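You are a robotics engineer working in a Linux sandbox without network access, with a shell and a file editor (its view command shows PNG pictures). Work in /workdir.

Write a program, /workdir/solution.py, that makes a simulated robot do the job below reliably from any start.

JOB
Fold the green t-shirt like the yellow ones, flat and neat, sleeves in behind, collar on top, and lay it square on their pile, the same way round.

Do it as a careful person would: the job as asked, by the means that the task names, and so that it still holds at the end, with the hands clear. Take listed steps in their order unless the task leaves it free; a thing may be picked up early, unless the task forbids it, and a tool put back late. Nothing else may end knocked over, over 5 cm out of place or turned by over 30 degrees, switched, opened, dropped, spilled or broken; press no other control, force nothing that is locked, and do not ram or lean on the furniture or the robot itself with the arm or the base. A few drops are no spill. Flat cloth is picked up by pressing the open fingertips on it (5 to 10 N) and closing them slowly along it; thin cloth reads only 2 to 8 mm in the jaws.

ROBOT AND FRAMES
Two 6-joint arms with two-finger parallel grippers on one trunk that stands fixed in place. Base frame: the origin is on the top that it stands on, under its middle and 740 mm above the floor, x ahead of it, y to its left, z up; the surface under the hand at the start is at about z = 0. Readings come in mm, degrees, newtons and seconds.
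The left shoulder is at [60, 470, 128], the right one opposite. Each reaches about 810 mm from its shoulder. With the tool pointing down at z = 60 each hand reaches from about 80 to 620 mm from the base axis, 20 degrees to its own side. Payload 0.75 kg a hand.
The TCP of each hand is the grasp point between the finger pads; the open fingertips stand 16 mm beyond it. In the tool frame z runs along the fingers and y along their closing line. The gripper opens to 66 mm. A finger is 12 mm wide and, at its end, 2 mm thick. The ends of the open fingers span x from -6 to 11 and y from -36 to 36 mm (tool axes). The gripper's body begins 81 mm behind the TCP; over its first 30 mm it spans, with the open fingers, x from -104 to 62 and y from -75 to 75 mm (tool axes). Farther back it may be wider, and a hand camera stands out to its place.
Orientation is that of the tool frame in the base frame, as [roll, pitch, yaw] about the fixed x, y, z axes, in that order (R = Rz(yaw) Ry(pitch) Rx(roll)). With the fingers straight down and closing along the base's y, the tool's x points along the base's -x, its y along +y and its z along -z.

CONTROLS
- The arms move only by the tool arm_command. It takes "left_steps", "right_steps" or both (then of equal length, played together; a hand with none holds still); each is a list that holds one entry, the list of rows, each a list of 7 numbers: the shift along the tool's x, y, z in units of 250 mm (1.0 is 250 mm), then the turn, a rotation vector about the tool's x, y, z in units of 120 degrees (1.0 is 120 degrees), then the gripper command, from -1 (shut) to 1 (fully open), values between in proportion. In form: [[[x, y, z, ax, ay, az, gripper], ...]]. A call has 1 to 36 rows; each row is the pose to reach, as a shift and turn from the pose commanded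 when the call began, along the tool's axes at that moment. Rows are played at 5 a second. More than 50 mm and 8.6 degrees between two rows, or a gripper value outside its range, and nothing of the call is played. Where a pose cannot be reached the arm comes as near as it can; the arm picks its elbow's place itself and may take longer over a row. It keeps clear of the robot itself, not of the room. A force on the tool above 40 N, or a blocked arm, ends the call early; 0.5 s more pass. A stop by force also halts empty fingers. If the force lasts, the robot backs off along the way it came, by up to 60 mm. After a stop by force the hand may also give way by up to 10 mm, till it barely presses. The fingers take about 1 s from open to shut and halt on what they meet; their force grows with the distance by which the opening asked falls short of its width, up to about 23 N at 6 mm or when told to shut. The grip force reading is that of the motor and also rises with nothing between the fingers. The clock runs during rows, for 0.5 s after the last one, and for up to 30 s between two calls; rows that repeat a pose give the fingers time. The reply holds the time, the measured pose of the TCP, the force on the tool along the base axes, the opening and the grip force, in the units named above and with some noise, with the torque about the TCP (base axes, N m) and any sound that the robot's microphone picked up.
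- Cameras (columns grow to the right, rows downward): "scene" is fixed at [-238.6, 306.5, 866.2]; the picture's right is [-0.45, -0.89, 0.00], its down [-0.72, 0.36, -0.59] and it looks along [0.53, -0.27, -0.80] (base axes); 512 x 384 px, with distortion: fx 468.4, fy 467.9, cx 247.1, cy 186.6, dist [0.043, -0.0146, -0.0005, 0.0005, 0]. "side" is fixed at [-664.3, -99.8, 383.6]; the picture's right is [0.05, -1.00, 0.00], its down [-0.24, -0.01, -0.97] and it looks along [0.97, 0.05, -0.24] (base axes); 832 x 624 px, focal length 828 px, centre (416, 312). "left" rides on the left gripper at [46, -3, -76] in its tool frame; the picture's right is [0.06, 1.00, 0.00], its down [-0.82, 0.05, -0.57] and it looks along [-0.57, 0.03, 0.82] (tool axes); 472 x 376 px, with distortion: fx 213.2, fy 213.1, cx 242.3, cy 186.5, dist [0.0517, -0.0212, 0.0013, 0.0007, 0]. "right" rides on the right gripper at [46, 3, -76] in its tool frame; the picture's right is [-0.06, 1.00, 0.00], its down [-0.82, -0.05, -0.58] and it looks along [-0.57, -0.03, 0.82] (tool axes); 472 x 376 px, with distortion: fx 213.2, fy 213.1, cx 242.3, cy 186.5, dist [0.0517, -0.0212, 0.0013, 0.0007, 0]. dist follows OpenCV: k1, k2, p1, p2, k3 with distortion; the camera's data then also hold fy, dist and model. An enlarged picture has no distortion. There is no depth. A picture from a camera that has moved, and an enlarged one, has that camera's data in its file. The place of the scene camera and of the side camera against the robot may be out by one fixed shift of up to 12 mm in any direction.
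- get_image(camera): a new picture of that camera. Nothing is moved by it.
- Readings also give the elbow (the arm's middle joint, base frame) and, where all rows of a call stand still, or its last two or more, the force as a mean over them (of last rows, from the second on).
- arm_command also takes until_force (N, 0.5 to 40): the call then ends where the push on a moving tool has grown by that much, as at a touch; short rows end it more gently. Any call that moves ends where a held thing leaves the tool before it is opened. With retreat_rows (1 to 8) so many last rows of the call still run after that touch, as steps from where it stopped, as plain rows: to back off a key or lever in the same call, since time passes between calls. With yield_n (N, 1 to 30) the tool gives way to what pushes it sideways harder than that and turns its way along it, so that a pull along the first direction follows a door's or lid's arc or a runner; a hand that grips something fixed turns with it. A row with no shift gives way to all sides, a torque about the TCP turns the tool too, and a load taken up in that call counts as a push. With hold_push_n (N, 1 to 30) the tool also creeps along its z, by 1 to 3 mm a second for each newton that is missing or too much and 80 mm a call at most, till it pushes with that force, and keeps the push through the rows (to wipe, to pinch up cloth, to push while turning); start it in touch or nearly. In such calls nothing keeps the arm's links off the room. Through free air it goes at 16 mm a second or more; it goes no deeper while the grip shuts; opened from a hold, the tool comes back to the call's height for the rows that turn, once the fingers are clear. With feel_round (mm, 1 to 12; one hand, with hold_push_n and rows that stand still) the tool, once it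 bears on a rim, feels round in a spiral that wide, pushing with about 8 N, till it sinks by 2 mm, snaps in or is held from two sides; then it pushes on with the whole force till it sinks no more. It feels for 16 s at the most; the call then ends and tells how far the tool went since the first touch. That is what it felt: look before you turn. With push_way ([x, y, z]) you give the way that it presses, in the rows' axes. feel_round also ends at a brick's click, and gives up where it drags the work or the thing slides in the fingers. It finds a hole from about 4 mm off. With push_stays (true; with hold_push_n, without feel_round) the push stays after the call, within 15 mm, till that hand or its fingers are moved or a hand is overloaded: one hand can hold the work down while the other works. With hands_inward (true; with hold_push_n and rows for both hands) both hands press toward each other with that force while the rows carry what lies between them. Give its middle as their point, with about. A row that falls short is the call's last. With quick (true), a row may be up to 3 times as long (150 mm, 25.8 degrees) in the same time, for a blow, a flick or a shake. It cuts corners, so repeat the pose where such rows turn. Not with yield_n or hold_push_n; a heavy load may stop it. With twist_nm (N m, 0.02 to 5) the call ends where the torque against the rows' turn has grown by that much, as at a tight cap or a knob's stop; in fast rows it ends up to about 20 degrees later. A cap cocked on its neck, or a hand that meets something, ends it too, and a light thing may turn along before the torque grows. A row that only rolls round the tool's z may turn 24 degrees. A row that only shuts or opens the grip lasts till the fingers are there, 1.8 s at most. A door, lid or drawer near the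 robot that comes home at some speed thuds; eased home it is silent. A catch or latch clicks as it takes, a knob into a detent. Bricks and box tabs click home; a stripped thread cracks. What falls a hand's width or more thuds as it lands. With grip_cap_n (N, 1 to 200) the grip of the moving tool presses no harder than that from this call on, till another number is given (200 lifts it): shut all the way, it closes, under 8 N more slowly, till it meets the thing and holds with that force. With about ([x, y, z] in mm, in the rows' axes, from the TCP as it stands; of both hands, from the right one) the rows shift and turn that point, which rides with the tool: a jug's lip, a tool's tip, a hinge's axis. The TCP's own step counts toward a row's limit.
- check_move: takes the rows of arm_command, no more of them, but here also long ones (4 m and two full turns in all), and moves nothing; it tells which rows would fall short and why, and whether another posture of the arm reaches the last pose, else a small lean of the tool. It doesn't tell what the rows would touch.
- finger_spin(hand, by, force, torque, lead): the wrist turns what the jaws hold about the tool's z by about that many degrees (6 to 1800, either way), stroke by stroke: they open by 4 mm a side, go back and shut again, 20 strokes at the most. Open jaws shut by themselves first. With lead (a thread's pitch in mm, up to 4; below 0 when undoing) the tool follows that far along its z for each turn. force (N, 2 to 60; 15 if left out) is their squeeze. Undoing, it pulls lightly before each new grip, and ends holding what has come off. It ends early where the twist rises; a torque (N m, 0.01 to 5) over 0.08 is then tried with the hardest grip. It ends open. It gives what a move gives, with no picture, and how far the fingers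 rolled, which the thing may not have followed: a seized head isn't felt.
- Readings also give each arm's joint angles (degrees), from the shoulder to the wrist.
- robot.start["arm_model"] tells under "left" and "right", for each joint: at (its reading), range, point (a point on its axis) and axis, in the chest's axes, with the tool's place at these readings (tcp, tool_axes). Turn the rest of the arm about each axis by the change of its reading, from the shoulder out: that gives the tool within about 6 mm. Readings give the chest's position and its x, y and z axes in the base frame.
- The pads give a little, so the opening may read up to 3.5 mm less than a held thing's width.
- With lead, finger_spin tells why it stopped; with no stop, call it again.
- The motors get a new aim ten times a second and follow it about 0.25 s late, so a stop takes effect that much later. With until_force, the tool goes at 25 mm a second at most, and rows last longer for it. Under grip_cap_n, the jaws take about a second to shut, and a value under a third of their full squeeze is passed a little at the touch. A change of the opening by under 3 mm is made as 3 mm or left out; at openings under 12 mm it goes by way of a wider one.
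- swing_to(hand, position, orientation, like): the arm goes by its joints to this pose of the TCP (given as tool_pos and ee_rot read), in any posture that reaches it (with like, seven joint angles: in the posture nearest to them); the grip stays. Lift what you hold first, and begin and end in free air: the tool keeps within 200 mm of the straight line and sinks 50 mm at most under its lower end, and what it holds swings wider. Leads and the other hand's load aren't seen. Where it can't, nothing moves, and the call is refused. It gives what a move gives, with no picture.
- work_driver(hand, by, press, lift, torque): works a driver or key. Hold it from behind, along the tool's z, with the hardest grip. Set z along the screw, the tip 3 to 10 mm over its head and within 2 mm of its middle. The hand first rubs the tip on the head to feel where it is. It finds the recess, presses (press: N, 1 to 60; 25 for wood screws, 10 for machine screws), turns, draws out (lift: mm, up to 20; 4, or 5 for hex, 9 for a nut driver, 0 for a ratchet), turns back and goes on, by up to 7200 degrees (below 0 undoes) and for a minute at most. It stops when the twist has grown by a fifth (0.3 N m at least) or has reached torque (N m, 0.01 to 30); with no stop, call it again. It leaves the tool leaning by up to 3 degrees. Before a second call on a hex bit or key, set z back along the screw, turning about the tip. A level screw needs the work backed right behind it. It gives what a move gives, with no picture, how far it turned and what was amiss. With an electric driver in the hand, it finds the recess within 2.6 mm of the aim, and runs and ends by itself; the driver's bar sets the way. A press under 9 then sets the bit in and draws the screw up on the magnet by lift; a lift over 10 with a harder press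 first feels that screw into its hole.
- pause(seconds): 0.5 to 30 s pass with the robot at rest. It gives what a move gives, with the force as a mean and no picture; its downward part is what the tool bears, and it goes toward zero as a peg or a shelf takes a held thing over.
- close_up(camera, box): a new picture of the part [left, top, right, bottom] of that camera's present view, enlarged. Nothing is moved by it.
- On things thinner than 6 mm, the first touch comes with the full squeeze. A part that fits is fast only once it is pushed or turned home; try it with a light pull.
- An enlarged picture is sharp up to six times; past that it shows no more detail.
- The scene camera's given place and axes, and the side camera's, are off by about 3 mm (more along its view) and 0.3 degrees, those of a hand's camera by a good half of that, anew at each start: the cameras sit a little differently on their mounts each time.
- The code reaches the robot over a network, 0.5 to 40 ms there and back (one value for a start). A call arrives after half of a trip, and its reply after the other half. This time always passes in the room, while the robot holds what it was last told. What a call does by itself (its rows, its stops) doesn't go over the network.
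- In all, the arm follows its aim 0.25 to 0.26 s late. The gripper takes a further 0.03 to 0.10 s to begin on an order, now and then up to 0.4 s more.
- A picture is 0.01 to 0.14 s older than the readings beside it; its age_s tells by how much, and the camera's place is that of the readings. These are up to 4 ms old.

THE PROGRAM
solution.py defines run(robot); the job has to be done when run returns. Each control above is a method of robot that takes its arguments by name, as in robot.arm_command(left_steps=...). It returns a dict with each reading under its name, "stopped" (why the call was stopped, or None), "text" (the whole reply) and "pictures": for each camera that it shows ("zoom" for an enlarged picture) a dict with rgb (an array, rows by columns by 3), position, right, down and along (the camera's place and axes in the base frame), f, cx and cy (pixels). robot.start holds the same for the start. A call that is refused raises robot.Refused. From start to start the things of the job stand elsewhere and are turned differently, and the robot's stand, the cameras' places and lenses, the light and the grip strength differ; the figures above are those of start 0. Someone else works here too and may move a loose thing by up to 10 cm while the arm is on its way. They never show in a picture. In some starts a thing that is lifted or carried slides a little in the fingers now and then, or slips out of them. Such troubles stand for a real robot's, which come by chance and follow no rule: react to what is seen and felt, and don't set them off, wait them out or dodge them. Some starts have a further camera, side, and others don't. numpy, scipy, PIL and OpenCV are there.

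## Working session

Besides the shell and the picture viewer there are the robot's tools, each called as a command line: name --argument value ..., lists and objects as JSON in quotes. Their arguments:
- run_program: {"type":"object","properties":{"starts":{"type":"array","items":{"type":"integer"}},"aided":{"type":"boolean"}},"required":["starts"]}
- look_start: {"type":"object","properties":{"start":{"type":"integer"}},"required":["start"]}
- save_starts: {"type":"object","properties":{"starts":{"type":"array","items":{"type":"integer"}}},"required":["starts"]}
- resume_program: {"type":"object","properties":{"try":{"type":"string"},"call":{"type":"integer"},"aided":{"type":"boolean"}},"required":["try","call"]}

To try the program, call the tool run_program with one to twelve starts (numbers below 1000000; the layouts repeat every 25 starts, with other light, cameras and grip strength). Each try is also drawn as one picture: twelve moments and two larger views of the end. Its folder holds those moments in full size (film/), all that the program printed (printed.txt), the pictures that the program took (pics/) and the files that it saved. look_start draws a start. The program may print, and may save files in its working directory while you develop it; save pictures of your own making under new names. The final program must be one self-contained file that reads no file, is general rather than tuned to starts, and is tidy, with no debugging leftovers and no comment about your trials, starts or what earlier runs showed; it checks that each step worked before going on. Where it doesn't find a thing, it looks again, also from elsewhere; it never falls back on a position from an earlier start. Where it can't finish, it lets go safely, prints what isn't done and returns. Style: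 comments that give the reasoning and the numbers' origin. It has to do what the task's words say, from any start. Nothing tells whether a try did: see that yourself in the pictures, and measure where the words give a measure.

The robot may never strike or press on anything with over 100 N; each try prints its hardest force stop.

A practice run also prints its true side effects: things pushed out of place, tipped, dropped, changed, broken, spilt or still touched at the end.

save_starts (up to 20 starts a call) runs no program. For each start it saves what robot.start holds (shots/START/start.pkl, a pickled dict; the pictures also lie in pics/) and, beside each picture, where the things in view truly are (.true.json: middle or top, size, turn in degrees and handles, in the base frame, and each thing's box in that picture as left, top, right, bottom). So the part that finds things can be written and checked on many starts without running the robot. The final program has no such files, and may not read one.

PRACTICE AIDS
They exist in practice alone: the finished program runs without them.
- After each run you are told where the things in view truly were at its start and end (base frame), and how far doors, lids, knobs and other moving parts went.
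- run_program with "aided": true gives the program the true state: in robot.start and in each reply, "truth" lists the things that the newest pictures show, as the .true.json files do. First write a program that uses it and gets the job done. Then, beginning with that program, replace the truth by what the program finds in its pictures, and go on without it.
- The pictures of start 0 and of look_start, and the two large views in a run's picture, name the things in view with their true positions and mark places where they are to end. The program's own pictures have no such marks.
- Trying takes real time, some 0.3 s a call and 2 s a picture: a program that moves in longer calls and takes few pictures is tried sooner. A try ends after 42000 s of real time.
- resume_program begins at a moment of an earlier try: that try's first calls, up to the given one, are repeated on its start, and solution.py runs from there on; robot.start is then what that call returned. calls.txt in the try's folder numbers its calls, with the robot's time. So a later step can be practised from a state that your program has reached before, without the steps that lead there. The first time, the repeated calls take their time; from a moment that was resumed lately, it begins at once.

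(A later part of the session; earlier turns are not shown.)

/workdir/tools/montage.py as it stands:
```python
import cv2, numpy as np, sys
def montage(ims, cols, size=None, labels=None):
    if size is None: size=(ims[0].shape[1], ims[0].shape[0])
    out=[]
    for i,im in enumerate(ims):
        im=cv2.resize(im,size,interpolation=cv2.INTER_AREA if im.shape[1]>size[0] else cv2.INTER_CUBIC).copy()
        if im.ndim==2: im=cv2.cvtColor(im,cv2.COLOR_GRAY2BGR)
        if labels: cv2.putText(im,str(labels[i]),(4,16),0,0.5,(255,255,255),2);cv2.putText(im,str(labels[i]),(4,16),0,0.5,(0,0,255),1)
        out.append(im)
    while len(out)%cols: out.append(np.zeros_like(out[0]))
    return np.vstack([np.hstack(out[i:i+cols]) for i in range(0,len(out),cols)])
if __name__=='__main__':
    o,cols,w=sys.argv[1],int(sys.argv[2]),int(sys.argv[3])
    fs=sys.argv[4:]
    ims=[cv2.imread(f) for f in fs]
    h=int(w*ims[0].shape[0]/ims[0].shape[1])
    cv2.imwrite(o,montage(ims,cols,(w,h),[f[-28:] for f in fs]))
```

```bash
cd /workdir; cat dev/hooks.py dev/var2.py; cat tools/sim.py; cat tools/story.sh tools/top.py tools/sheet.py tools/pick.py tools/rec.py tools/truth.py tools/kin_all.sh tools/build.py
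```

```text
# ---- development hooks
import pickle, time, os, re, functools
np.set_printoptions(precision=0, suppress=True, linewidth=250)
LOG = open('log.txt', 'w'); T0 = time.time(); DEV = {'robot': None, 'n': 0, 'truth': None, 'depth': 0, 'folder': None}
_m = re.search(r'start(\d+)', os.getcwd()); START = int(_m.group(1)) if _m else 0
def log(*a): print(*a, file=LOG, flush=True)
def now(): return DEV['folder'].arms.reading['time'] if DEV['folder'] else 0
def note_truth(r):
    for t in r.get('truth') or []:
        if 'green' in t['name']: DEV['truth'] = t
        elif 'yellow' in t['name'] and t['centre'][2] > 25: DEV['pile'] = t
def tstr():
    t = DEV['truth']
    return '' if not t else f"corners {np.round(t['own_corners']).astype(int).tolist()} neck {np.round(t['neck']).astype(int).tolist()} open {t.get('lies_open')} top {t.get('top_z')}"
class Spy:
    def __init__(s, robot): s.r = robot; s.start = robot.start; s.Refused = robot.Refused; s.calls = 0
    def arm_command(s, **k):
        if time.time() - T0 > CAP: raise TimeUp
        k.update(EXTRA); t = time.time(); r = s.r.arm_command(**k); s.calls += 1
        n = len(next(v for q, v in k.items() if q.endswith('steps'))[0])
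        log('  ' * DEV['depth'] + f"#{s.calls} t={r['time']:.1f} rows {n} real {time.time() - t:.0f}", *(f"{h[0]} {np.round(r[h + '_tool_pos'])} w {r[h + '_gripper_width']} g {r[h + '_grip_force']} Fz {r[h + '_ft_force'][2]:.0f}" for h in HANDS if h + '_steps' in k), r['stopped'] or '')
        s.last = k; return r
    def get_image(s, camera):
        r = s.r.get_image(camera=camera); s.calls += 1; note_truth(r); return r
EXTRA = {}; CAP = 8000
class TimeUp(Exception): pass
def dump(tag, **k):
    f = DEV['folder']; DEV['n'] += 1
    pickle.dump(dict(tag=tag, t=now(), truth=DEV['truth'], pile=DEV.get('pile'), views=[dict(vars(v)) for v in f.views], **k), open(f"d{DEV['n']:03d}_{tag}.pkl", 'wb'))
def snap(tag):
    f = DEV['folder']; DEV['n'] += 1
    ims = [f.robot.get_image(camera=c)['pictures'][c]['rgb'] for c in ('scene', 'side') if c in f.robot.start['pictures']]
    ims = [cv2.resize(i, (i.shape[1] * 624 // i.shape[0], 624)) for i in ims]
    cv2.imwrite(f"s{DEV['n']:03d}_{tag}.jpg", np.hstack(ims)[..., ::-1]); log('  ' * DEV['depth'] + f"SNAP {DEV['n']} {tag}", tstr())
STACK = []
def plain(v):
    if isinstance(v, Lie): return ('lie', v.origin, v.turn)
    if isinstance(v, (tuple, list)): return [plain(x) for x in v]
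    if isinstance(v, np.ndarray) and v.size > 12: return v
    return v
def brief(v):
    if isinstance(v, Lie): return f'Lie({np.round(v.origin)},{v.turn:.1f})'
    if isinstance(v, Pose): return f'P({np.round(v.tip)},y{v.yaw:.0f},l{np.round(v.lean)})'
    if isinstance(v, dict): return '{' + ','.join(f'{k}:{brief(x)}' for k, x in v.items()) + '}'
    if isinstance(v, (tuple, list)): return '(' + ','.join(brief(x) for x in v) + ')'
    if isinstance(v, np.ndarray): return str(np.round(v)) if v.size <= 12 else f'area {v.sum() * CELL ** 2:.0f}' if v.dtype == bool else f'abs50/90/max {np.percentile(abs(v), (50, 90, 100))}'
    if isinstance(v, (float, np.floating)): return f'{v:.1f}'
    return 'fn' if callable(v) else type(v).__name__ if isinstance(v, View) else str(v)
STAGES = {'take_far_corners', 'lay_diagonal', 'lay_side', 'fold_sides', 'stack', 'inspect'}
def save_state(name, args):
    f = DEV['folder']; A = f.arms
    if not hasattr(f, 'robot'): return
    room = dict(vars(f.room)); room['pile'] = dict(vars(f.room.pile))
    pickle.dump(dict(stage=name, t=now(), args=plain(args), errors=f.errors, room=room, views=[dict(vars(v)) for v in f.views], commanded=A.commanded, offsets=A.offsets,
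                     pose={h: vars(p) for h, p in A.pose.items()}, reading={k: v for k, v in A.reading.items() if k != 'pictures'}), open(f'state{f.robot.calls:03d}_{name}.pkl', 'wb'))
def trace(cls, name, dumps=False):
    fn = getattr(cls, name)
    @functools.wraps(fn)
    def wrapped(self, *a, **k):
        if isinstance(self, Skills): DEV['folder'] = self
        if name in STAGES: save_state(name, a)
        log('  ' * DEV['depth'] + f'> {name}', brief(a), f't={now():.0f} real={time.time() - T0:.0f}'); DEV['depth'] += 1; STACK.append(name); out = None
        try:
            out = fn(self, *a, **k); return out
        except Setback as e:
            if not getattr(e, 'seen', 0): e.seen = 1; log('  ' * DEV['depth'] + 'SETBACK', e)
            raise
        finally:
            DEV['depth'] -= 1; STACK.pop()
            if out is not None: log('  ' * DEV['depth'] + f'< {name}', brief(out))
            if dumps: dump(name, out=plain(out), args=[plain(x) for x in a if isinstance(x, (Lie, np.ndarray))], poses={h: vars(p) for h, p in DEV['folder'].arms.pose.items()})
    setattr(cls, name, wrapped)
for _n, _f in list(vars(Folder).items()):
    if callable(_f): trace(Folder, _n, _n in ('tell_lay', 'find_ends', 'find_strip', 'inspect'))
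for _n in ('get_bearings', 'pinch', 'nip', 'release', 'guide', 'carry'): trace(Skills, _n, _n in ('get_bearings', 'pinch'))
_move = Arms.move
def _snapping_move(self, *legs, **k):
    try: return _move(self, *legs, **k)
    finally:
        if STACK and STACK[-1] in SNAP_IN or STACK and STACK[-1] == 'nip' and any(self.pose[h].opening == 0 and h in legs[-1] for h in HANDS) and 'step' in legs[-1]: snap([s for s in STACK if s not in ('guide', 'lay', 'pinch')][-1]); log('  ' * DEV['depth'] + 'POSES', brief(self.pose), 'TIPS', *(np.round(self.tip(h)) for h in HANDS))
Arms.move = _snapping_move
SNAP_IN = {'guide', 'release'}
_run = run
def run(robot):
    note_truth(robot.start); variant()
    try: _run(Spy(robot))
    except TimeUp: log('TIME UP')
    snap('end'); f = DEV['folder']; log('PILE', vars(f.room.pile), DEV.get('pile')); log('END', now(), time.time() - T0, DEV['truth'])
def variant(): pass

# ---- aided stand-ins and variants
def _front_up(self, neck):
    c = np.array(DEV['truth']['own_corners'])[:, :2]
    up = norm(c[0] - neck.world(HEM)) < norm(c[1] - neck.world(HEM)); log('FRONT UP', up); return up
Folder.front_up = _front_up
CAP = 5600
def variant():
    global CLOSING, PEEL
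    k = [200, 201, 202, 203, 206, 207, 208, 209, 211, 212, 214, 218].index(START) if START >= 200 else 0
    CLOSING = (90., 0.)[k % 2]; PEEL = (0., 0., 110., 110., -110., -110.)[k % 6]
    if k % 4 == 1: EXTRA['grip_cap_n'] = 20
    log('VARIANT', CLOSING, PEEL, EXTRA)
"""Cheap stand-in world (one-layer cloth, no self-contact, ideal arms) for logic tests: sim.py START [seed]"""
import sys, os, pickle, time, importlib.util, shutil, numpy as np, cv2
sys.path.insert(0,'/workdir/tools')
from truth import truth
from scipy.spatial import Delaunay
from scipy import sparse
from scipy.spatial.transform import Rotation as Rot
S=int(sys.argv[1]); SEED=int(sys.argv[2]) if len(sys.argv)>2 else 0
d=f'/tmp/sim/{SEED}_start{S}'; shutil.rmtree(d,ignore_errors=True); os.makedirs(d); os.chdir(d)
sp=importlib.util.spec_from_file_location('sol','/workdir/solution.py');M=importlib.util.module_from_spec(sp);sp.loader.exec_module(M)
M.calibrate=lambda views,wall:({v.camera:np.zeros(12 if v.camera in M.HANDS else 6) for v in views},999)
rng=np.random.default_rng(SEED+S*100); T=truth(S); TP=T.get('pile') or dict(centre=[58,-198],yaw=-68)
PC,PH=np.array(TP['centre'][:2],float),TP['yaw']+90; BK=np.array(T['basket']['centre'][:2]); FARX=BK[0]+180; MU=float(os.environ.get('MU',.5))
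class Cloth:
    def __init__(s):
        H=np.array([M.HEM,M.ARMPIT,M.CUFF,M.SLEEVE,M.SEAM,M.COLLAR_TIP,M.NAPE]); out=np.vstack([H,(H*[1,-1])[::-1]]); rim=M.along(np.vstack([out,out[:1]]),19); c=np.float32(out)
        g=np.array([(i*16.5,(j+.5*(i%2))*19) for i in range(32) for j in range(-16,17)]); g=g[[cv2.pointPolygonTest(c,tuple(map(float,p)),True)>9 for p in g]]
        P=s.P=np.vstack([rim,g]); t=Delaunay(P).simplices; ar=lambda t:((P[t[:,1]]-P[t[:,0]])*(P[t[:,2]]-P[t[:,0]])[:,::-1]*[1,-1]).sum(1)/2
        t=t[[cv2.pointPolygonTest(c,tuple(map(float,p)),True)>1 for p in P[t].mean(1)]]; s.tri=t; A=abs(ar(t)); n=len(P); E={}
        for k,(a,b,c_) in enumerate(t):
            for i,j,o in((a,b,c_),(b,c_,a),(c_,a,b)): E.setdefault((min(i,j),max(i,j)),[]).append((o,k))
        e=np.array(list(E)); s.D=sparse.csr_matrix((np.tile([1.,-1],len(e)),(np.repeat(np.arange(len(e)),2),e.ravel())),(len(e),n)); s.DT=s.D.T.tocsr(); s.L=np.linalg.norm(s.D@P,axis=1)
        K=sparse.lil_matrix((n,n))
        for (i,j),os_ in E.items():
            if len(os_)==2:
                idx=[i,j,os_[0][0],os_[1][0]]; w=np.linalg.svd(np.c_[P[idx],np.ones(4)].T)[2][-1]; w=w/abs(w[2])*s.L[0]/(2*A[os_[0][1]]/np.linalg.norm(P[i]-P[j]))/s.L[0]
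                K[np.ix_(idx,idx)]+=np.outer(w,w)*((P[i]-P[j])**2).sum()/(A[os_[0][1]]+A[os_[1][1]])*2
        s.K=K.tocsr()*9810*14**3*(A.sum()/n)**-1    # per unit node mass; bending length 20 mm
        s.k=2.2e6; s.x=np.c_[P,np.full(n,2.)]; s.v=0*s.x; s.pins={}; s.calm=0
        s.corner=[int(np.linalg.norm(P-p,axis=1).argmin()) for p in(M.HEM,M.HEM*[1,-1],M.SLEEVE*[1,-1],M.SLEEVE,M.NAPE)]
    def ground(s):
        q=M.placed(s.x[:,:2]-PC,0,-PH); inside=np.minimum(110-abs(q[:,0]),90-abs(q[:,1])); return 2+np.clip(inside*2+20,0,38)
    def run(s,T,a,b):
        if not s.pins and s.calm>2: return
        dt=4e-4; n=int(T/dt); x,v=s.x,s.v; x0=x.copy()
        P=[(i,a[h][0]+loc@a[h][1].T,b[h][0]+loc@b[h][1].T) for h,(i,loc) in s.pins.items()]
        for k in range(n):
            if k%10==0: g=s.ground()
            dd=s.D@x; l=np.sqrt(np.einsum('ij,ij->i',dd,dd))+1e-6; w=s.k*(s.L/l-1); w[w>0]*=.3
            f=s.DT@(dd*w[:,None]-(s.D@v)*100)-s.K@x; f[:,2]-=9810; v+=dt*f; v*=1-dt*3
            push=np.clip((g-x[:,2])/dt,None,150)-v[:,2]; c=push>0
            if c.any():
                vt=v[c,:2]; sp=np.sqrt((vt*vt).sum(1))+1e-9; v[c,:2]=vt*np.maximum(1-MU*push[c]/sp,0)[:,None]; v[c,2]+=push[c]
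            for i,p,q in P: v[i]=(p+(q-p)*(k+1)/n-x[i])/dt*.2
            x+=dt*v
        s.calm=s.calm+1 if abs(x-x0).max()<.5 and not s.pins else 0
class Refused(Exception): pass
class Robot:
    Refused=Refused
    def __init__(s):
        s.st=pickle.load(open(f'/workdir/shots/{S}/start.pkl','rb')); s.t=0; s.w={h:66. for h in M.HANDS}; s.c=c=Cloth(); s.frames=[]
        s.pose={h:(np.array(s.st[h+'_tool_pos']),Rot.from_euler('xyz',s.st[h+'_ee_rot'],degrees=True).as_matrix()) for h in M.HANDS}
        s.mount={h:(s.pose[h][1].T@(s.st['pictures'][h]['position']-s.pose[h][0]),s.pose[h][1].T@np.array([s.st['pictures'][h][k] for k in('right','down','along')]).T) for h in M.HANDS}
        if os.environ.get('KIN') or os.environ.get('FLAT'): c.x[:,:2]+=1000; s.start=s.reading(); s.start['pictures']={k:s.picture(k) for k in('scene','left','right')}; return
        c.x[:,:2]=M.placed((c.P-[220,0])*[1,rng.choice([-1,1])],[1000,1000],rng.uniform(0,360)); i=int(np.linalg.norm(c.P-[rng.uniform(150,260),rng.uniform(-70,70)],axis=1).argmin()); c.pins['x']=([i],np.zeros((1,3))); p=c.x[i].copy(); I=np.eye(3)
        for dz,tt in((420,1.5),(0,1),(-380,1.5)): q=p+[0,0,dz]; c.run(tt,{'x':(p,I)},{'x':(q,I)}); p=q
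        c.pins={}; c.x[:,:2]+=T['green']['centre'][:2]-c.x[:,:2].mean(0); c.run(.3,0,0)
        s.start=s.reading(); s.start['pictures']={k:s.picture(k) for k in('scene','left','right')}
    def reading(s):
        r=dict(time=s.t,stopped=None,text=''); x=s.c.x
        for h in M.HANDS:
            p,R=s.pose[h]; q=M.inverse(h,p,R); q[[0,3,5]]*=-M.SIDE[h]
            r.update({h+'_tool_pos':p.copy(),h+'_ee_rot':Rot.from_matrix(R).as_euler('xyz',degrees=True),h+'_gripper_width':3. if h in s.c.pins else round(s.w[h]),h+'_grip_force':0,h+'_ft_force':[0,0,0],h+'_joint angles':[q[0],q[1],0,*q[2:]]})
        r['truth']=[dict(name='green',centre=x.mean(0),own_corners=x[s.c.corner[:4]].copy(),neck=x[s.c.corner[4]].copy(),top_z=round(x[:,2].max()))]
        return r
    def arm_command(s,**k):
        hs=[h for h in M.HANDS if h+'_steps' in k]; n=len(k[hs[0]+'_steps'][0]); assert 1<=n<=36; p0=dict(s.pose); s.cmd=getattr(s,'cmd',dict(s.pose)); p0=dict(s.cmd)
        for i in range(n):
            a=dict(s.pose); T=.2
            for h in hs:
                r=np.array(k[h+'_steps'][0][i]); p=p0[h][0]+p0[h][1]@r[:3]*250; R=p0[h][1]@Rot.from_rotvec(r[3:6]*120,degrees=True).as_matrix()
                assert np.linalg.norm(p-s.cmd[h][0])<=50 and np.degrees(Rot.from_matrix(R@s.cmd[h][1].T).magnitude())<=8.6 and abs(r[6])<=1
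                s.cmd[h]=(p,R); tip=p+16*R[:,2]; s.pose[h]=(p+[0,0,max(0,3-tip[2])],R); w=(r[6]+1)*33
                if w!=s.w[h] and np.linalg.norm(p-a[h][0])<9: T=.6
                if w==0 and s.w[h]>0:
                    dist=np.linalg.norm((s.c.x-tip)*[1,1,.4],axis=1); idx=np.argsort(dist)[:4]; idx=idx[dist[idx]<15]
                    if len(idx): s.c.pins[h]=(idx,(s.c.x[idx]-s.pose[h][0])@R*[.7,.5,0]+[0,0,14])
                if w>0: s.c.pins.pop(h,None)
                s.w[h]=w
            s.c.run(T,a,s.pose); s.t+=T
        s.c.run(.5,s.pose,s.pose); s.t+=.5
        if s.c.calm<3: s.frames.append(s.top())
        return s.reading()
    def picture(s,cam):
        pic=dict(s.st['pictures'][cam])
        if cam in M.HANDS:
            p,R=s.pose[cam]; A=R@s.mount[cam][1]; pic.update(position=p+R@s.mount[cam][0],right=A[:,0],down=A[:,1],along=A[:,2])
        v=M.View(cam,pic,s.reading()); H,W=pic['rgb'].shape[:2]
        if not hasattr(s,'rays'): s.rays={}
        if cam not in s.rays: s.rays[cam]=v.rays(np.mgrid[:H,:W][::-1].reshape(2,-1).T)
        ray=s.rays[cam]@v.axes.T; hit=lambda z:np.where(ray[:,2:]<-1e-3,v.pos[:2]+ray[:,:2]*((z-v.pos[2])/np.minimum(ray[:,2:],-1e-3)),9999)
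        im=np.tile(np.uint8([140,80,60]),(H*W,1)); t=hit(0); im[(t[:,0]<FARX)&(t[:,0]>FARX-770)&(abs(t[:,1])<620)]=(215,160,90)
        for z in(20,45,70): im[(abs(hit(z)-BK)<[120,155]).all(1)]=(200,185,165)
        for z in(10,25,38): q=M.placed(hit(z)-PC,0,-PH); on=(abs(q)<[110,90]).all(1); im[on]=(215,182,80)
        im[on&(abs(np.hypot(q[:,0]-100,q[:,1])-52)<6)]=(180,143,60); im=im.reshape(H,W,3)
        uv=v.pixels(s.c.x)[s.c.tri]
        for tr in uv[(uv>-999).all((1,2))]: cv2.fillConvexPoly(im,np.int32(tr*16),(60,125,75),shift=4)
        im[cv2.erode(1-v.clear,np.ones((9,9),np.uint8))>0]=25; pic['rgb']=im; return pic
    def get_image(s,camera): r=s.reading(); r['pictures']={camera:s.picture(camera)}; return r
    def top(s):
        im=np.full((400,400,3),60,np.uint8); px=lambda p:np.int32((np.array([480,730])-np.asarray(p)[...,1::-1])/2.3)
        cv2.line(im,tuple(px([FARX,500])),tuple(px([FARX,-500])),(0,0,200)); cv2.circle(im,tuple(px([0,0])),20,(0,0,0),-1)
        cv2.fillPoly(im,[px(M.placed([[110,90],[-110,90],[-110,-90],[110,-90]],PC,PH))],(60,180,200)); cv2.rectangle(im,tuple(px(BK-[120,155])),tuple(px(BK+[120,155])),(200,200,200),-1)
        X=s.c.x[s.c.tri]; nz=np.cross(X[:,1]-X[:,0],X[:,2]-X[:,0]); nz=nz[:,2]/(np.linalg.norm(nz,axis=1)+1e-9); cnt=np.zeros((400,400),np.uint8)
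        for k in np.argsort(X[...,2].mean(1)): z=X[k,:,2].mean(); cv2.fillConvexPoly(im,px(X[k]),(int(60+z*.35),int(110+60*abs(nz[k])),20) if nz[k]>0 else (int(60+z*.35),int(110+60*abs(nz[k])),140))
        for i,k in enumerate(s.c.corner): cv2.putText(im,'HHSSn'[i],tuple(px(s.c.x[k])+[-4,4]),0,.4,(255,255,255))
        for h in M.HANDS:
            q=M.inverse(h,*s.pose[h])
            for c_,r in zip(*M.body(h,q)): cv2.circle(im,tuple(px(c_)),int(r/2.3),(0,0,0),1)
        cv2.putText(im,f'{s.t:.0f} '+'/'.join(getattr(M,'STACK',[])[-2:]),(3,392),0,.42,(255,255,255)); return im
r=Robot(); t=time.time(); M.LOOP=24
class Done(Exception): pass
def planned(f,fn):
    place=f.room.place; got=[]
    def spy(*a): got.append(place(*a)); raise Done
    M.save_state=lambda *a:0; f.room.place=spy
    try: fn()
    except Done: pass
    del f.room.place; return got[0]
def put(lie,P): r.c.x[:,:2]=lie.world(P); r.c.x[:,2]=2; r.c.v*=0; r.c.pins={}
if os.environ.get('FLAT'):
    M.Folder.take_corner=M.Folder.take_side=lambda f:0; M.Folder.take_far_corners=lambda f,h:0; side=M.Folder.lay_side
    def flat(f): M.DEV['folder']=f; lie=planned(f,lambda:side(f)); put(lie,r.c.P); return lie
    M.Folder.lay_side=flat; M.ATTEMPTS=1
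if os.environ.get('KIN'):
    # kinematics only: the cloth jumps to the ideal state after each step
    r.c.run=lambda *a:0; M.ATTEMPTS=1
    def reflect(P,a,b):
        n=M.unit(M.heading(b-a)+90); d=(P-a)@n; return P-2*np.minimum(d,0)[:,None]*n
    def after(name,fn):
        old=getattr(M.Folder,name)
        def new(f,*a): out=old(f,*a); pins=r.c.pins; fn(f,out); r.c.pins=pins; return out
        setattr(M.Folder,name,new)
    q=M.placed(r.c.P-M.SLEEVE,0,-M.heading(M.HEM*[1,-1]-M.SLEEVE)); c3=np.array(T['green']['own_corners'][3][:2]); cc=np.array(T['green']['centre'][:2])
    put(M.Lie(c3,M.heading(cc-c3)),np.c_[np.minimum(q[:,0],215-.25*abs(q[:,1])),q[:,1]*.3])
    after('trail',lambda f,lie:put(lie,np.c_[(510-q[:,0])*.4,q[:,1]*.2]))
    def diag(f,lie):
        P=reflect(r.c.P,M.SLEEVE*[1,-1],M.HEM); P=M.placed(P-M.HEM,0,90-M.heading(M.SLEEVE*[1,-1]-M.HEM))+(0,-255); put(lie,P*[-1,1])
    after('lay_diagonal',diag)
    after('lay_side',lambda f,lie:put(lie,reflect(r.c.P,M.HEM*[1,-1],M.COLLAR_TIP*[1,-1]-(0,12))))
    after('fold_sides',lambda f,lie:put(lie,np.c_[r.c.P[:,0],np.where(abs(r.c.P[:,1])>94,np.sign(r.c.P[:,1])*(188-abs(r.c.P[:,1])),r.c.P[:,1])]))
try: M.run(r)
finally:
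    from montage import montage
    F=[f for i,f in enumerate(r.frames)]
    F=F or [r.top()]
    cv2.imwrite('film.png',montage(F,10,(200,200)) if len(F)>30 else montage(F,6,(330,330))); pickle.dump(F,open('frames.pkl','wb'))
    q=M.placed(r.c.x[:,:2]-PC,0,-PH); print(S,SEED,'robot s',round(r.t),'real',round(time.time()-t),'extent on pile',q.min(0).round(),q.max(0).round(),'neck',q[r.c.corner[4]].round(),'hems',q[r.c.corner[:2]].round().tolist())
#!/bin/bash
# story.sh RUN : stage lines of each start
for d in runs/$1_start*; do echo "== $d $(grep VARIANT $d/log.txt)"; grep -E '^ *(> (take_corner|take_far|lay_diag|lay_side|fold_sides|stack|inspect|let_go)|< (tell_lay|find_ends)|SETBACK|FRONT|TIME|END)' $d/log.txt | sed -E 's/^ *//; s/Lie\([^)]*\)//g; s/ \{.*//' | cut -c1-70 | tr '\n' '|' ; echo; done
"""top.py out cols files...: fused top views of dumps, with the true corners."""
import sys; sys.path.insert(0,'/workdir/tools')
from rec import *
import os
load_src(globals())
from montage import montage
def ortho(views,xs,ys,z=4,power=3):
    grid=plane(xs,ys,z); tot=0; W=1e-30
    for v in views:
        rgb,seen=v.sample(grid); b=rgb.max(-1); robot=(b<30)|((b<110)&(saturation(rgb)<.3))|(rgb[...,2]>rgb[...,1]); seen&=~(robot&(greenness(rgb)<.5))
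        ray=grid-np.float32(v.pos); f2=(ray*ray).sum(-1); w=seen*np.float64(v.focal[0]**2*ray[...,2]**4/f2**3)**power; tot=tot+w[...,None]*rgb; W=W+w
    return np.uint8(np.clip(tot/W[...,None]*1.25,0,255))
def draw(f,res=1.3,box=eval(os.environ.get("BOX","(20,700,-400,420)"))):
    d=pickle.load(open(f,'rb')); views=undump(View,d['views']); xs,ys=np.arange(box[1],box[0],-res),np.arange(box[3],box[2],-res)
    im=ortho(views,xs,ys)[...,::-1].copy(); px=lambda p:tuple(np.int32([(box[3]-p[1])/res,(box[1]-p[0])/res]).tolist())
    t=d['truth']
    if t:
        for i,c in enumerate(t['own_corners']+[t['neck']]): cv2.circle(im,px(c),3,(0,0,255),-1); cv2.putText(im,'0123n'[i],px(np.add(c[:2],(0,-6))),0,.6,(255,255,255),2)
    cv2.putText(im,f.split('start')[-1][:-4],(5,22),0,.7,(255,255,255),2); return im
if __name__=='__main__':
    ims=[draw(f) for f in sys.argv[3:]]; c=int(sys.argv[2]); w=min(1900//c,900); cv2.imwrite(sys.argv[1],montage(ims,c,(w,w*ims[0].shape[0]//ims[0].shape[1])))
"""sheet.py RUNDIR first last [cols]: the scene part of the snapshots, cropped and labelled."""
import sys,glob,cv2,numpy as np,os
sys.path.insert(0,'/workdir/tools')
from montage import montage
d=sys.argv[1]; a,b=int(sys.argv[2]),int(sys.argv[3]); cols=int(sys.argv[4]) if len(sys.argv)>4 else 4
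ims=[]
for f in sorted(glob.glob(d+'/s0*.jpg')):
    n=int(os.path.basename(f)[1:4])
    if a<=n<=b:
        im=cv2.imread(f)[:,:832].copy(); cv2.putText(im,os.path.basename(f)[1:-4],(8,30),0,1,(255,255,255),2); ims.append(im)
w=1900//cols; cv2.imwrite('/workdir/view/sheet.jpg',montage(ims,cols,(w,w*3//4)))
"""pick.py RUN stage tag [nth] [cols]: one snapshot from each start: the nth of that tag after entering that stage."""
import sys,glob,cv2,numpy as np,os,re
sys.path.insert(0,'/workdir/tools')
from montage import montage
run,stage,tags=sys.argv[1:4]; cols=int(sys.argv[4]) if len(sys.argv)>4 else 4; box=eval(sys.argv[5]) if len(sys.argv)>5 else (0,0,832,624); ims=[]
for d in sorted(glob.glob(f'/workdir/runs/{run}_start*')):
    txt=open(d+'/log.txt').read(); parts=txt.split('> '+stage+' ')[1:]
    for p in parts[:int(os.environ.get('N',1))]:
        for tag in tags.split(','):
            m=re.search(r'SNAP (\d+) '+tag,p)
            if m:
                im=cv2.imread(f'{d}/s{int(m.group(1)):03d}_{tag}.jpg')[box[1]:box[3],box[0]:box[2]].copy(); cv2.putText(im,d[-3:]+' '+m.group(1)+tag,(8,30),0,.9,(255,255,255),2); ims.append(im)
w=1900//cols; cv2.imwrite('/workdir/view/sheet.jpg',montage(ims,cols,(w,w*ims[0].shape[0]//ims[0].shape[1])))
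import sys; sys.path.insert(0,'/workdir/tools')
from lib import *
def undump(View,ds):
    out=[]
    for d in ds:
        v=View.__new__(View); v.__dict__.update(d); out.append(v)
    return out
class FakeRobot:
    start={'pictures':{'scene':0,'left':0,'right':0,'side':0}}
class FakeArms:
    robot=FakeRobot()
import json,glob
def truth(s):
    T={}
    for f in sorted(glob.glob(f'/workdir/shots/{s}/pics/*.true.json')):
        d=json.load(open(f)); d=d if isinstance(d,list) else d.get('things',d)
        for t in d: T[{'green':'green','shall':'basket'}.get(t['name'][:5],'pile' if t['centre'][2]>25 else 'under')]=t
    return T
#!/bin/bash
seq 0 24 | xargs -P 2 -I{} sh -c 'KIN=1 OMP_NUM_THREADS=1 python3 tools/sim.py {} 0 2>&1 | grep -v "^{} 0 robot" | tail -3 | sed "s/^/{}: /"'
"""build.py [dev file]: concatenates src/ (and a dev hook file) into solution.py"""
import sys,glob
s=''.join(open(f).read() for f in sorted(glob.glob('/workdir/src/[a-y]_*.py')))
for f in sys.argv[1:]: s+='\n\n'+open(f).read()
open('/workdir/solution.py','w').write(s)
```

View /workdir/start0/pics/000_scene.png

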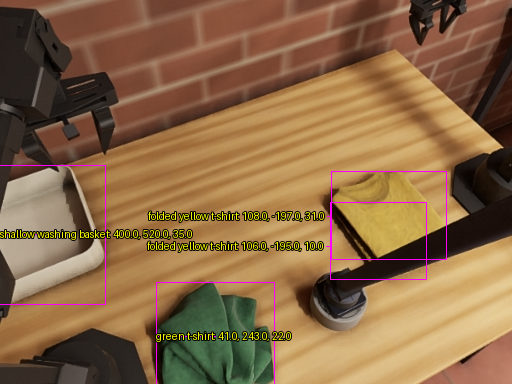

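```bash
cd /workdir; ls runs; ls runs/012_start206 | head -80; ls view | tail -30
```

```text
002_start1
004_start1
005_start0
005_start1
005_start19
005_start2
005_start5
005_start8
006_start12
006_start14
006_start15
006_start18
006_start19
006_start21
006_start22
006_start23
006_start25
006_start5
006_start8
006_start9
007_start0
008_start10
008_start11
008_start13
008_start16
008_start17
008_start20
008_start24
008_start27
008_start3
008_start4
008_start6
008_start7
009_start100
009_start101
009_start102
009_start103
009_start104
009_start105
009_start106
009_start107
009_start109
009_start115
009_start116
009_start121
010_start100
011_start101
012_start200
012_start201
012_start202
012_start203
012_start206
012_start207
012_start208
012_start209
012_start211
012_start212
012_start214
012_start218
calls.txt
d001_get_bearings.pkl
d003_pinch.pkl
d007_pinch.pkl
d011_tell_lay.pkl
d013_pinch.pkl
d017_find_ends.pkl
d019_pinch.pkl
d024_find_strip.pkl
d026_pinch.pkl
film
film.png
log.txt
pics
printed.txt
s002_nip.jpg
s004_trail.jpg
s005_trail.jpg
s006_nip.jpg
s008_carry.jpg
s009_lay_diagonal.jpg
s010_release.jpg
s012_nip.jpg
s014_carry.jpg
s015_lay_side.jpg
s016_release.jpg
s018_nip.jpg
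s020_carry.jpg
s021_fold_sides.jpg
s022_fold_sides.jpg
s023_release.jpg
s025_nip.jpg
s027_stack.jpg
s028_end.jpg
solution.py
state039_take_far_corners.pkl
state057_lay_diagonal.pkl
state078_lay_side.pkl
state096_fold_sides.pkl
state123_stack.pkl
a.jpg
a.png
b.jpg
b.png
places.png
sheet.jpg
```

```bash
cd /workdir; python3 tools/top.py view/a.jpg 4 $(ls runs/012_start*/d*_tell_lay.pkl | head -12); python3 tools/sheet.py runs/012_start206 1 30 5; bash tools/story.sh 012
```

```text
== runs/012_start200 VARIANT 90.0 0.0 {}
> take_corner () t=20 real=150|> take_far_corners (left) t=50 real=613|> lay_diagonal () t=77 real=1964|< tell_lay (right,)|> lay_side () t=101 real=3021|SETBACK the shirt does not lie flat|> let_go () t=121 real=3691|> take_corner () t=124 real=3703|> take_far_corners (right) t=135 real=3947|> lay_diagonal () t=159 real=5031|< tell_lay (right,)|TIME UP|END 175.2 5739.430298089981|
== runs/012_start201 VARIANT 0.0 0.0 {'grip_cap_n': 20}
> take_corner () t=20 real=126|> take_far_corners (left) t=55 real=753|SETBACK a corner of the shirt is not where it should be|> let_go () t=67 real=1451|> take_corner () t=82 real=2119|> take_far_corners (left) t=96 real=2508|SETBACK stopped in row 2 (right hand): the held thing left the tool; t|> let_go () t=116 real=3747|END 129.2 4467.873671770096|
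== runs/012_start202 VARIANT 90.0 110.0 {}
> take_corner () t=19 real=149|> take_far_corners (left) t=54 real=1001|> lay_diagonal () t=78 real=2022|< tell_lay (right,)|> lay_side () t=109 real=3750|SETBACK the shirt does not lie flat|> let_go () t=127 real=4430|> take_corner () t=130 real=4441|> take_far_corners (right) t=144 real=4645|> lay_diagonal () t=165 real=5392|TIME UP|END 170.8 5796.205474615097|
== runs/012_start203 VARIANT 0.0 110.0 {}
> take_corner () t=20 real=130|> take_far_corners (left) t=54 real=931|> lay_diagonal () t=79 real=1862|< tell_lay (right,)|> lay_side () t=106 real=3054|< find_ends (,)|FRONT UP True|> fold_sides (,) t=125 real=3675|> stack () t=160 real=5041|TIME UP|END 184.4 5732.119363307953|
== runs/012_start206 VARIANT 90.0 -110.0 {}
> take_corner () t=20 real=137|> take_far_corners (left) t=54 real=992|> lay_diagonal () t=79 real=1991|< tell_lay (right,)|> lay_side () t=103 real=3031|< find_ends (,)|FRONT UP True|> fold_sides (,) t=122 real=3710|> stack () t=157 real=5049|TIME UP|END 184.5 5695.858598470688|
== runs/012_start207 VARIANT 0.0 -110.0 {'grip_cap_n': 20}
> take_corner () t=20 real=165|> take_far_corners (left) t=53 real=701|> lay_diagonal () t=99 real=2877|< tell_lay (left,)|> lay_diagonal () t=124 real=4478|< tell_lay (hem,)|SETBACK stopped in row 2 (left hand): the held thing left the tool; th|> let_go () t=154 real=5479|> take_corner () t=157 real=5542|TIME UP|END 165.5 5671.89639043808|
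== runs/012_start208 VARIANT 90.0 0.0 {}
> take_corner () t=19 real=134|> take_far_corners (left) t=55 real=1016|> lay_diagonal () t=75 real=1974|< tell_lay (right,)|> lay_side () t=97 real=3157|SETBACK the shirt does not lie flat|> let_go () t=116 real=3941|> take_corner () t=118 real=3952|> take_far_corners (right) t=132 real=4223|> lay_diagonal () t=153 real=5096|TIME UP|END 166.7 5706.1058514118195|
== runs/012_start209 VARIANT 0.0 0.0 {}
> take_corner () t=20 real=134|> take_far_corners (left) t=50 real=681|> lay_diagonal () t=96 real=3452|< tell_lay (left,)|> lay_diagonal () t=124 real=5132|TIME UP|END 132.5 5616.926936149597|
== runs/012_start211 VARIANT 90.0 110.0 {}
> take_corner () t=20 real=172|> take_far_corners (left) t=56 real=693|> lay_diagonal () t=81 real=1921|< tell_lay (right,)|> lay_side () t=114 real=3684|SETBACK the shirt does not lie flat|> let_go () t=133 real=4396|> take_corner () t=136 real=4406|> take_far_corners (right) t=146 real=4652|> lay_diagonal () t=168 real=5541|TIME UP|END 172.3 5892.195337057114|
== runs/012_start212 VARIANT 0.0 110.0 {'grip_cap_n': 20}
> take_corner () t=19 real=158|> take_far_corners (left) t=50 real=608|> lay_diagonal () t=96 real=2292|< tell_lay (left,)|> lay_diagonal () t=121 real=3398|< tell_lay (hem,)|> lay_diagonal () t=154 real=4536|< tell_lay (right,)|> lay_side () t=183 real=5583|TIME UP|END 188.1 5902.949120998383|
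== runs/012_start214 VARIANT 90.0 -110.0 {}
> take_corner () t=20 real=168|SETBACK a corner of the shirt is not where it should be|> let_go () t=46 real=240|> take_corner () t=50 real=253|SETBACK a corner of the shirt is not where it should be|> let_go () t=56 real=286|END 60.0 301.6759819984436|
== runs/012_start218 VARIANT 0.0 -110.0 {}
> take_corner () t=19 real=130|> take_far_corners (left) t=54 real=1108|> lay_diagonal () t=79 real=2202|< tell_lay (right,)|> lay_side () t=102 real=3644|SETBACK the shirt does not lie flat|> let_go () t=125 real=4659|> take_corner () t=128 real=4669|> take_far_corners (right) t=143 real=4994|TIME UP|END 164.1 5852.43461728096|
```

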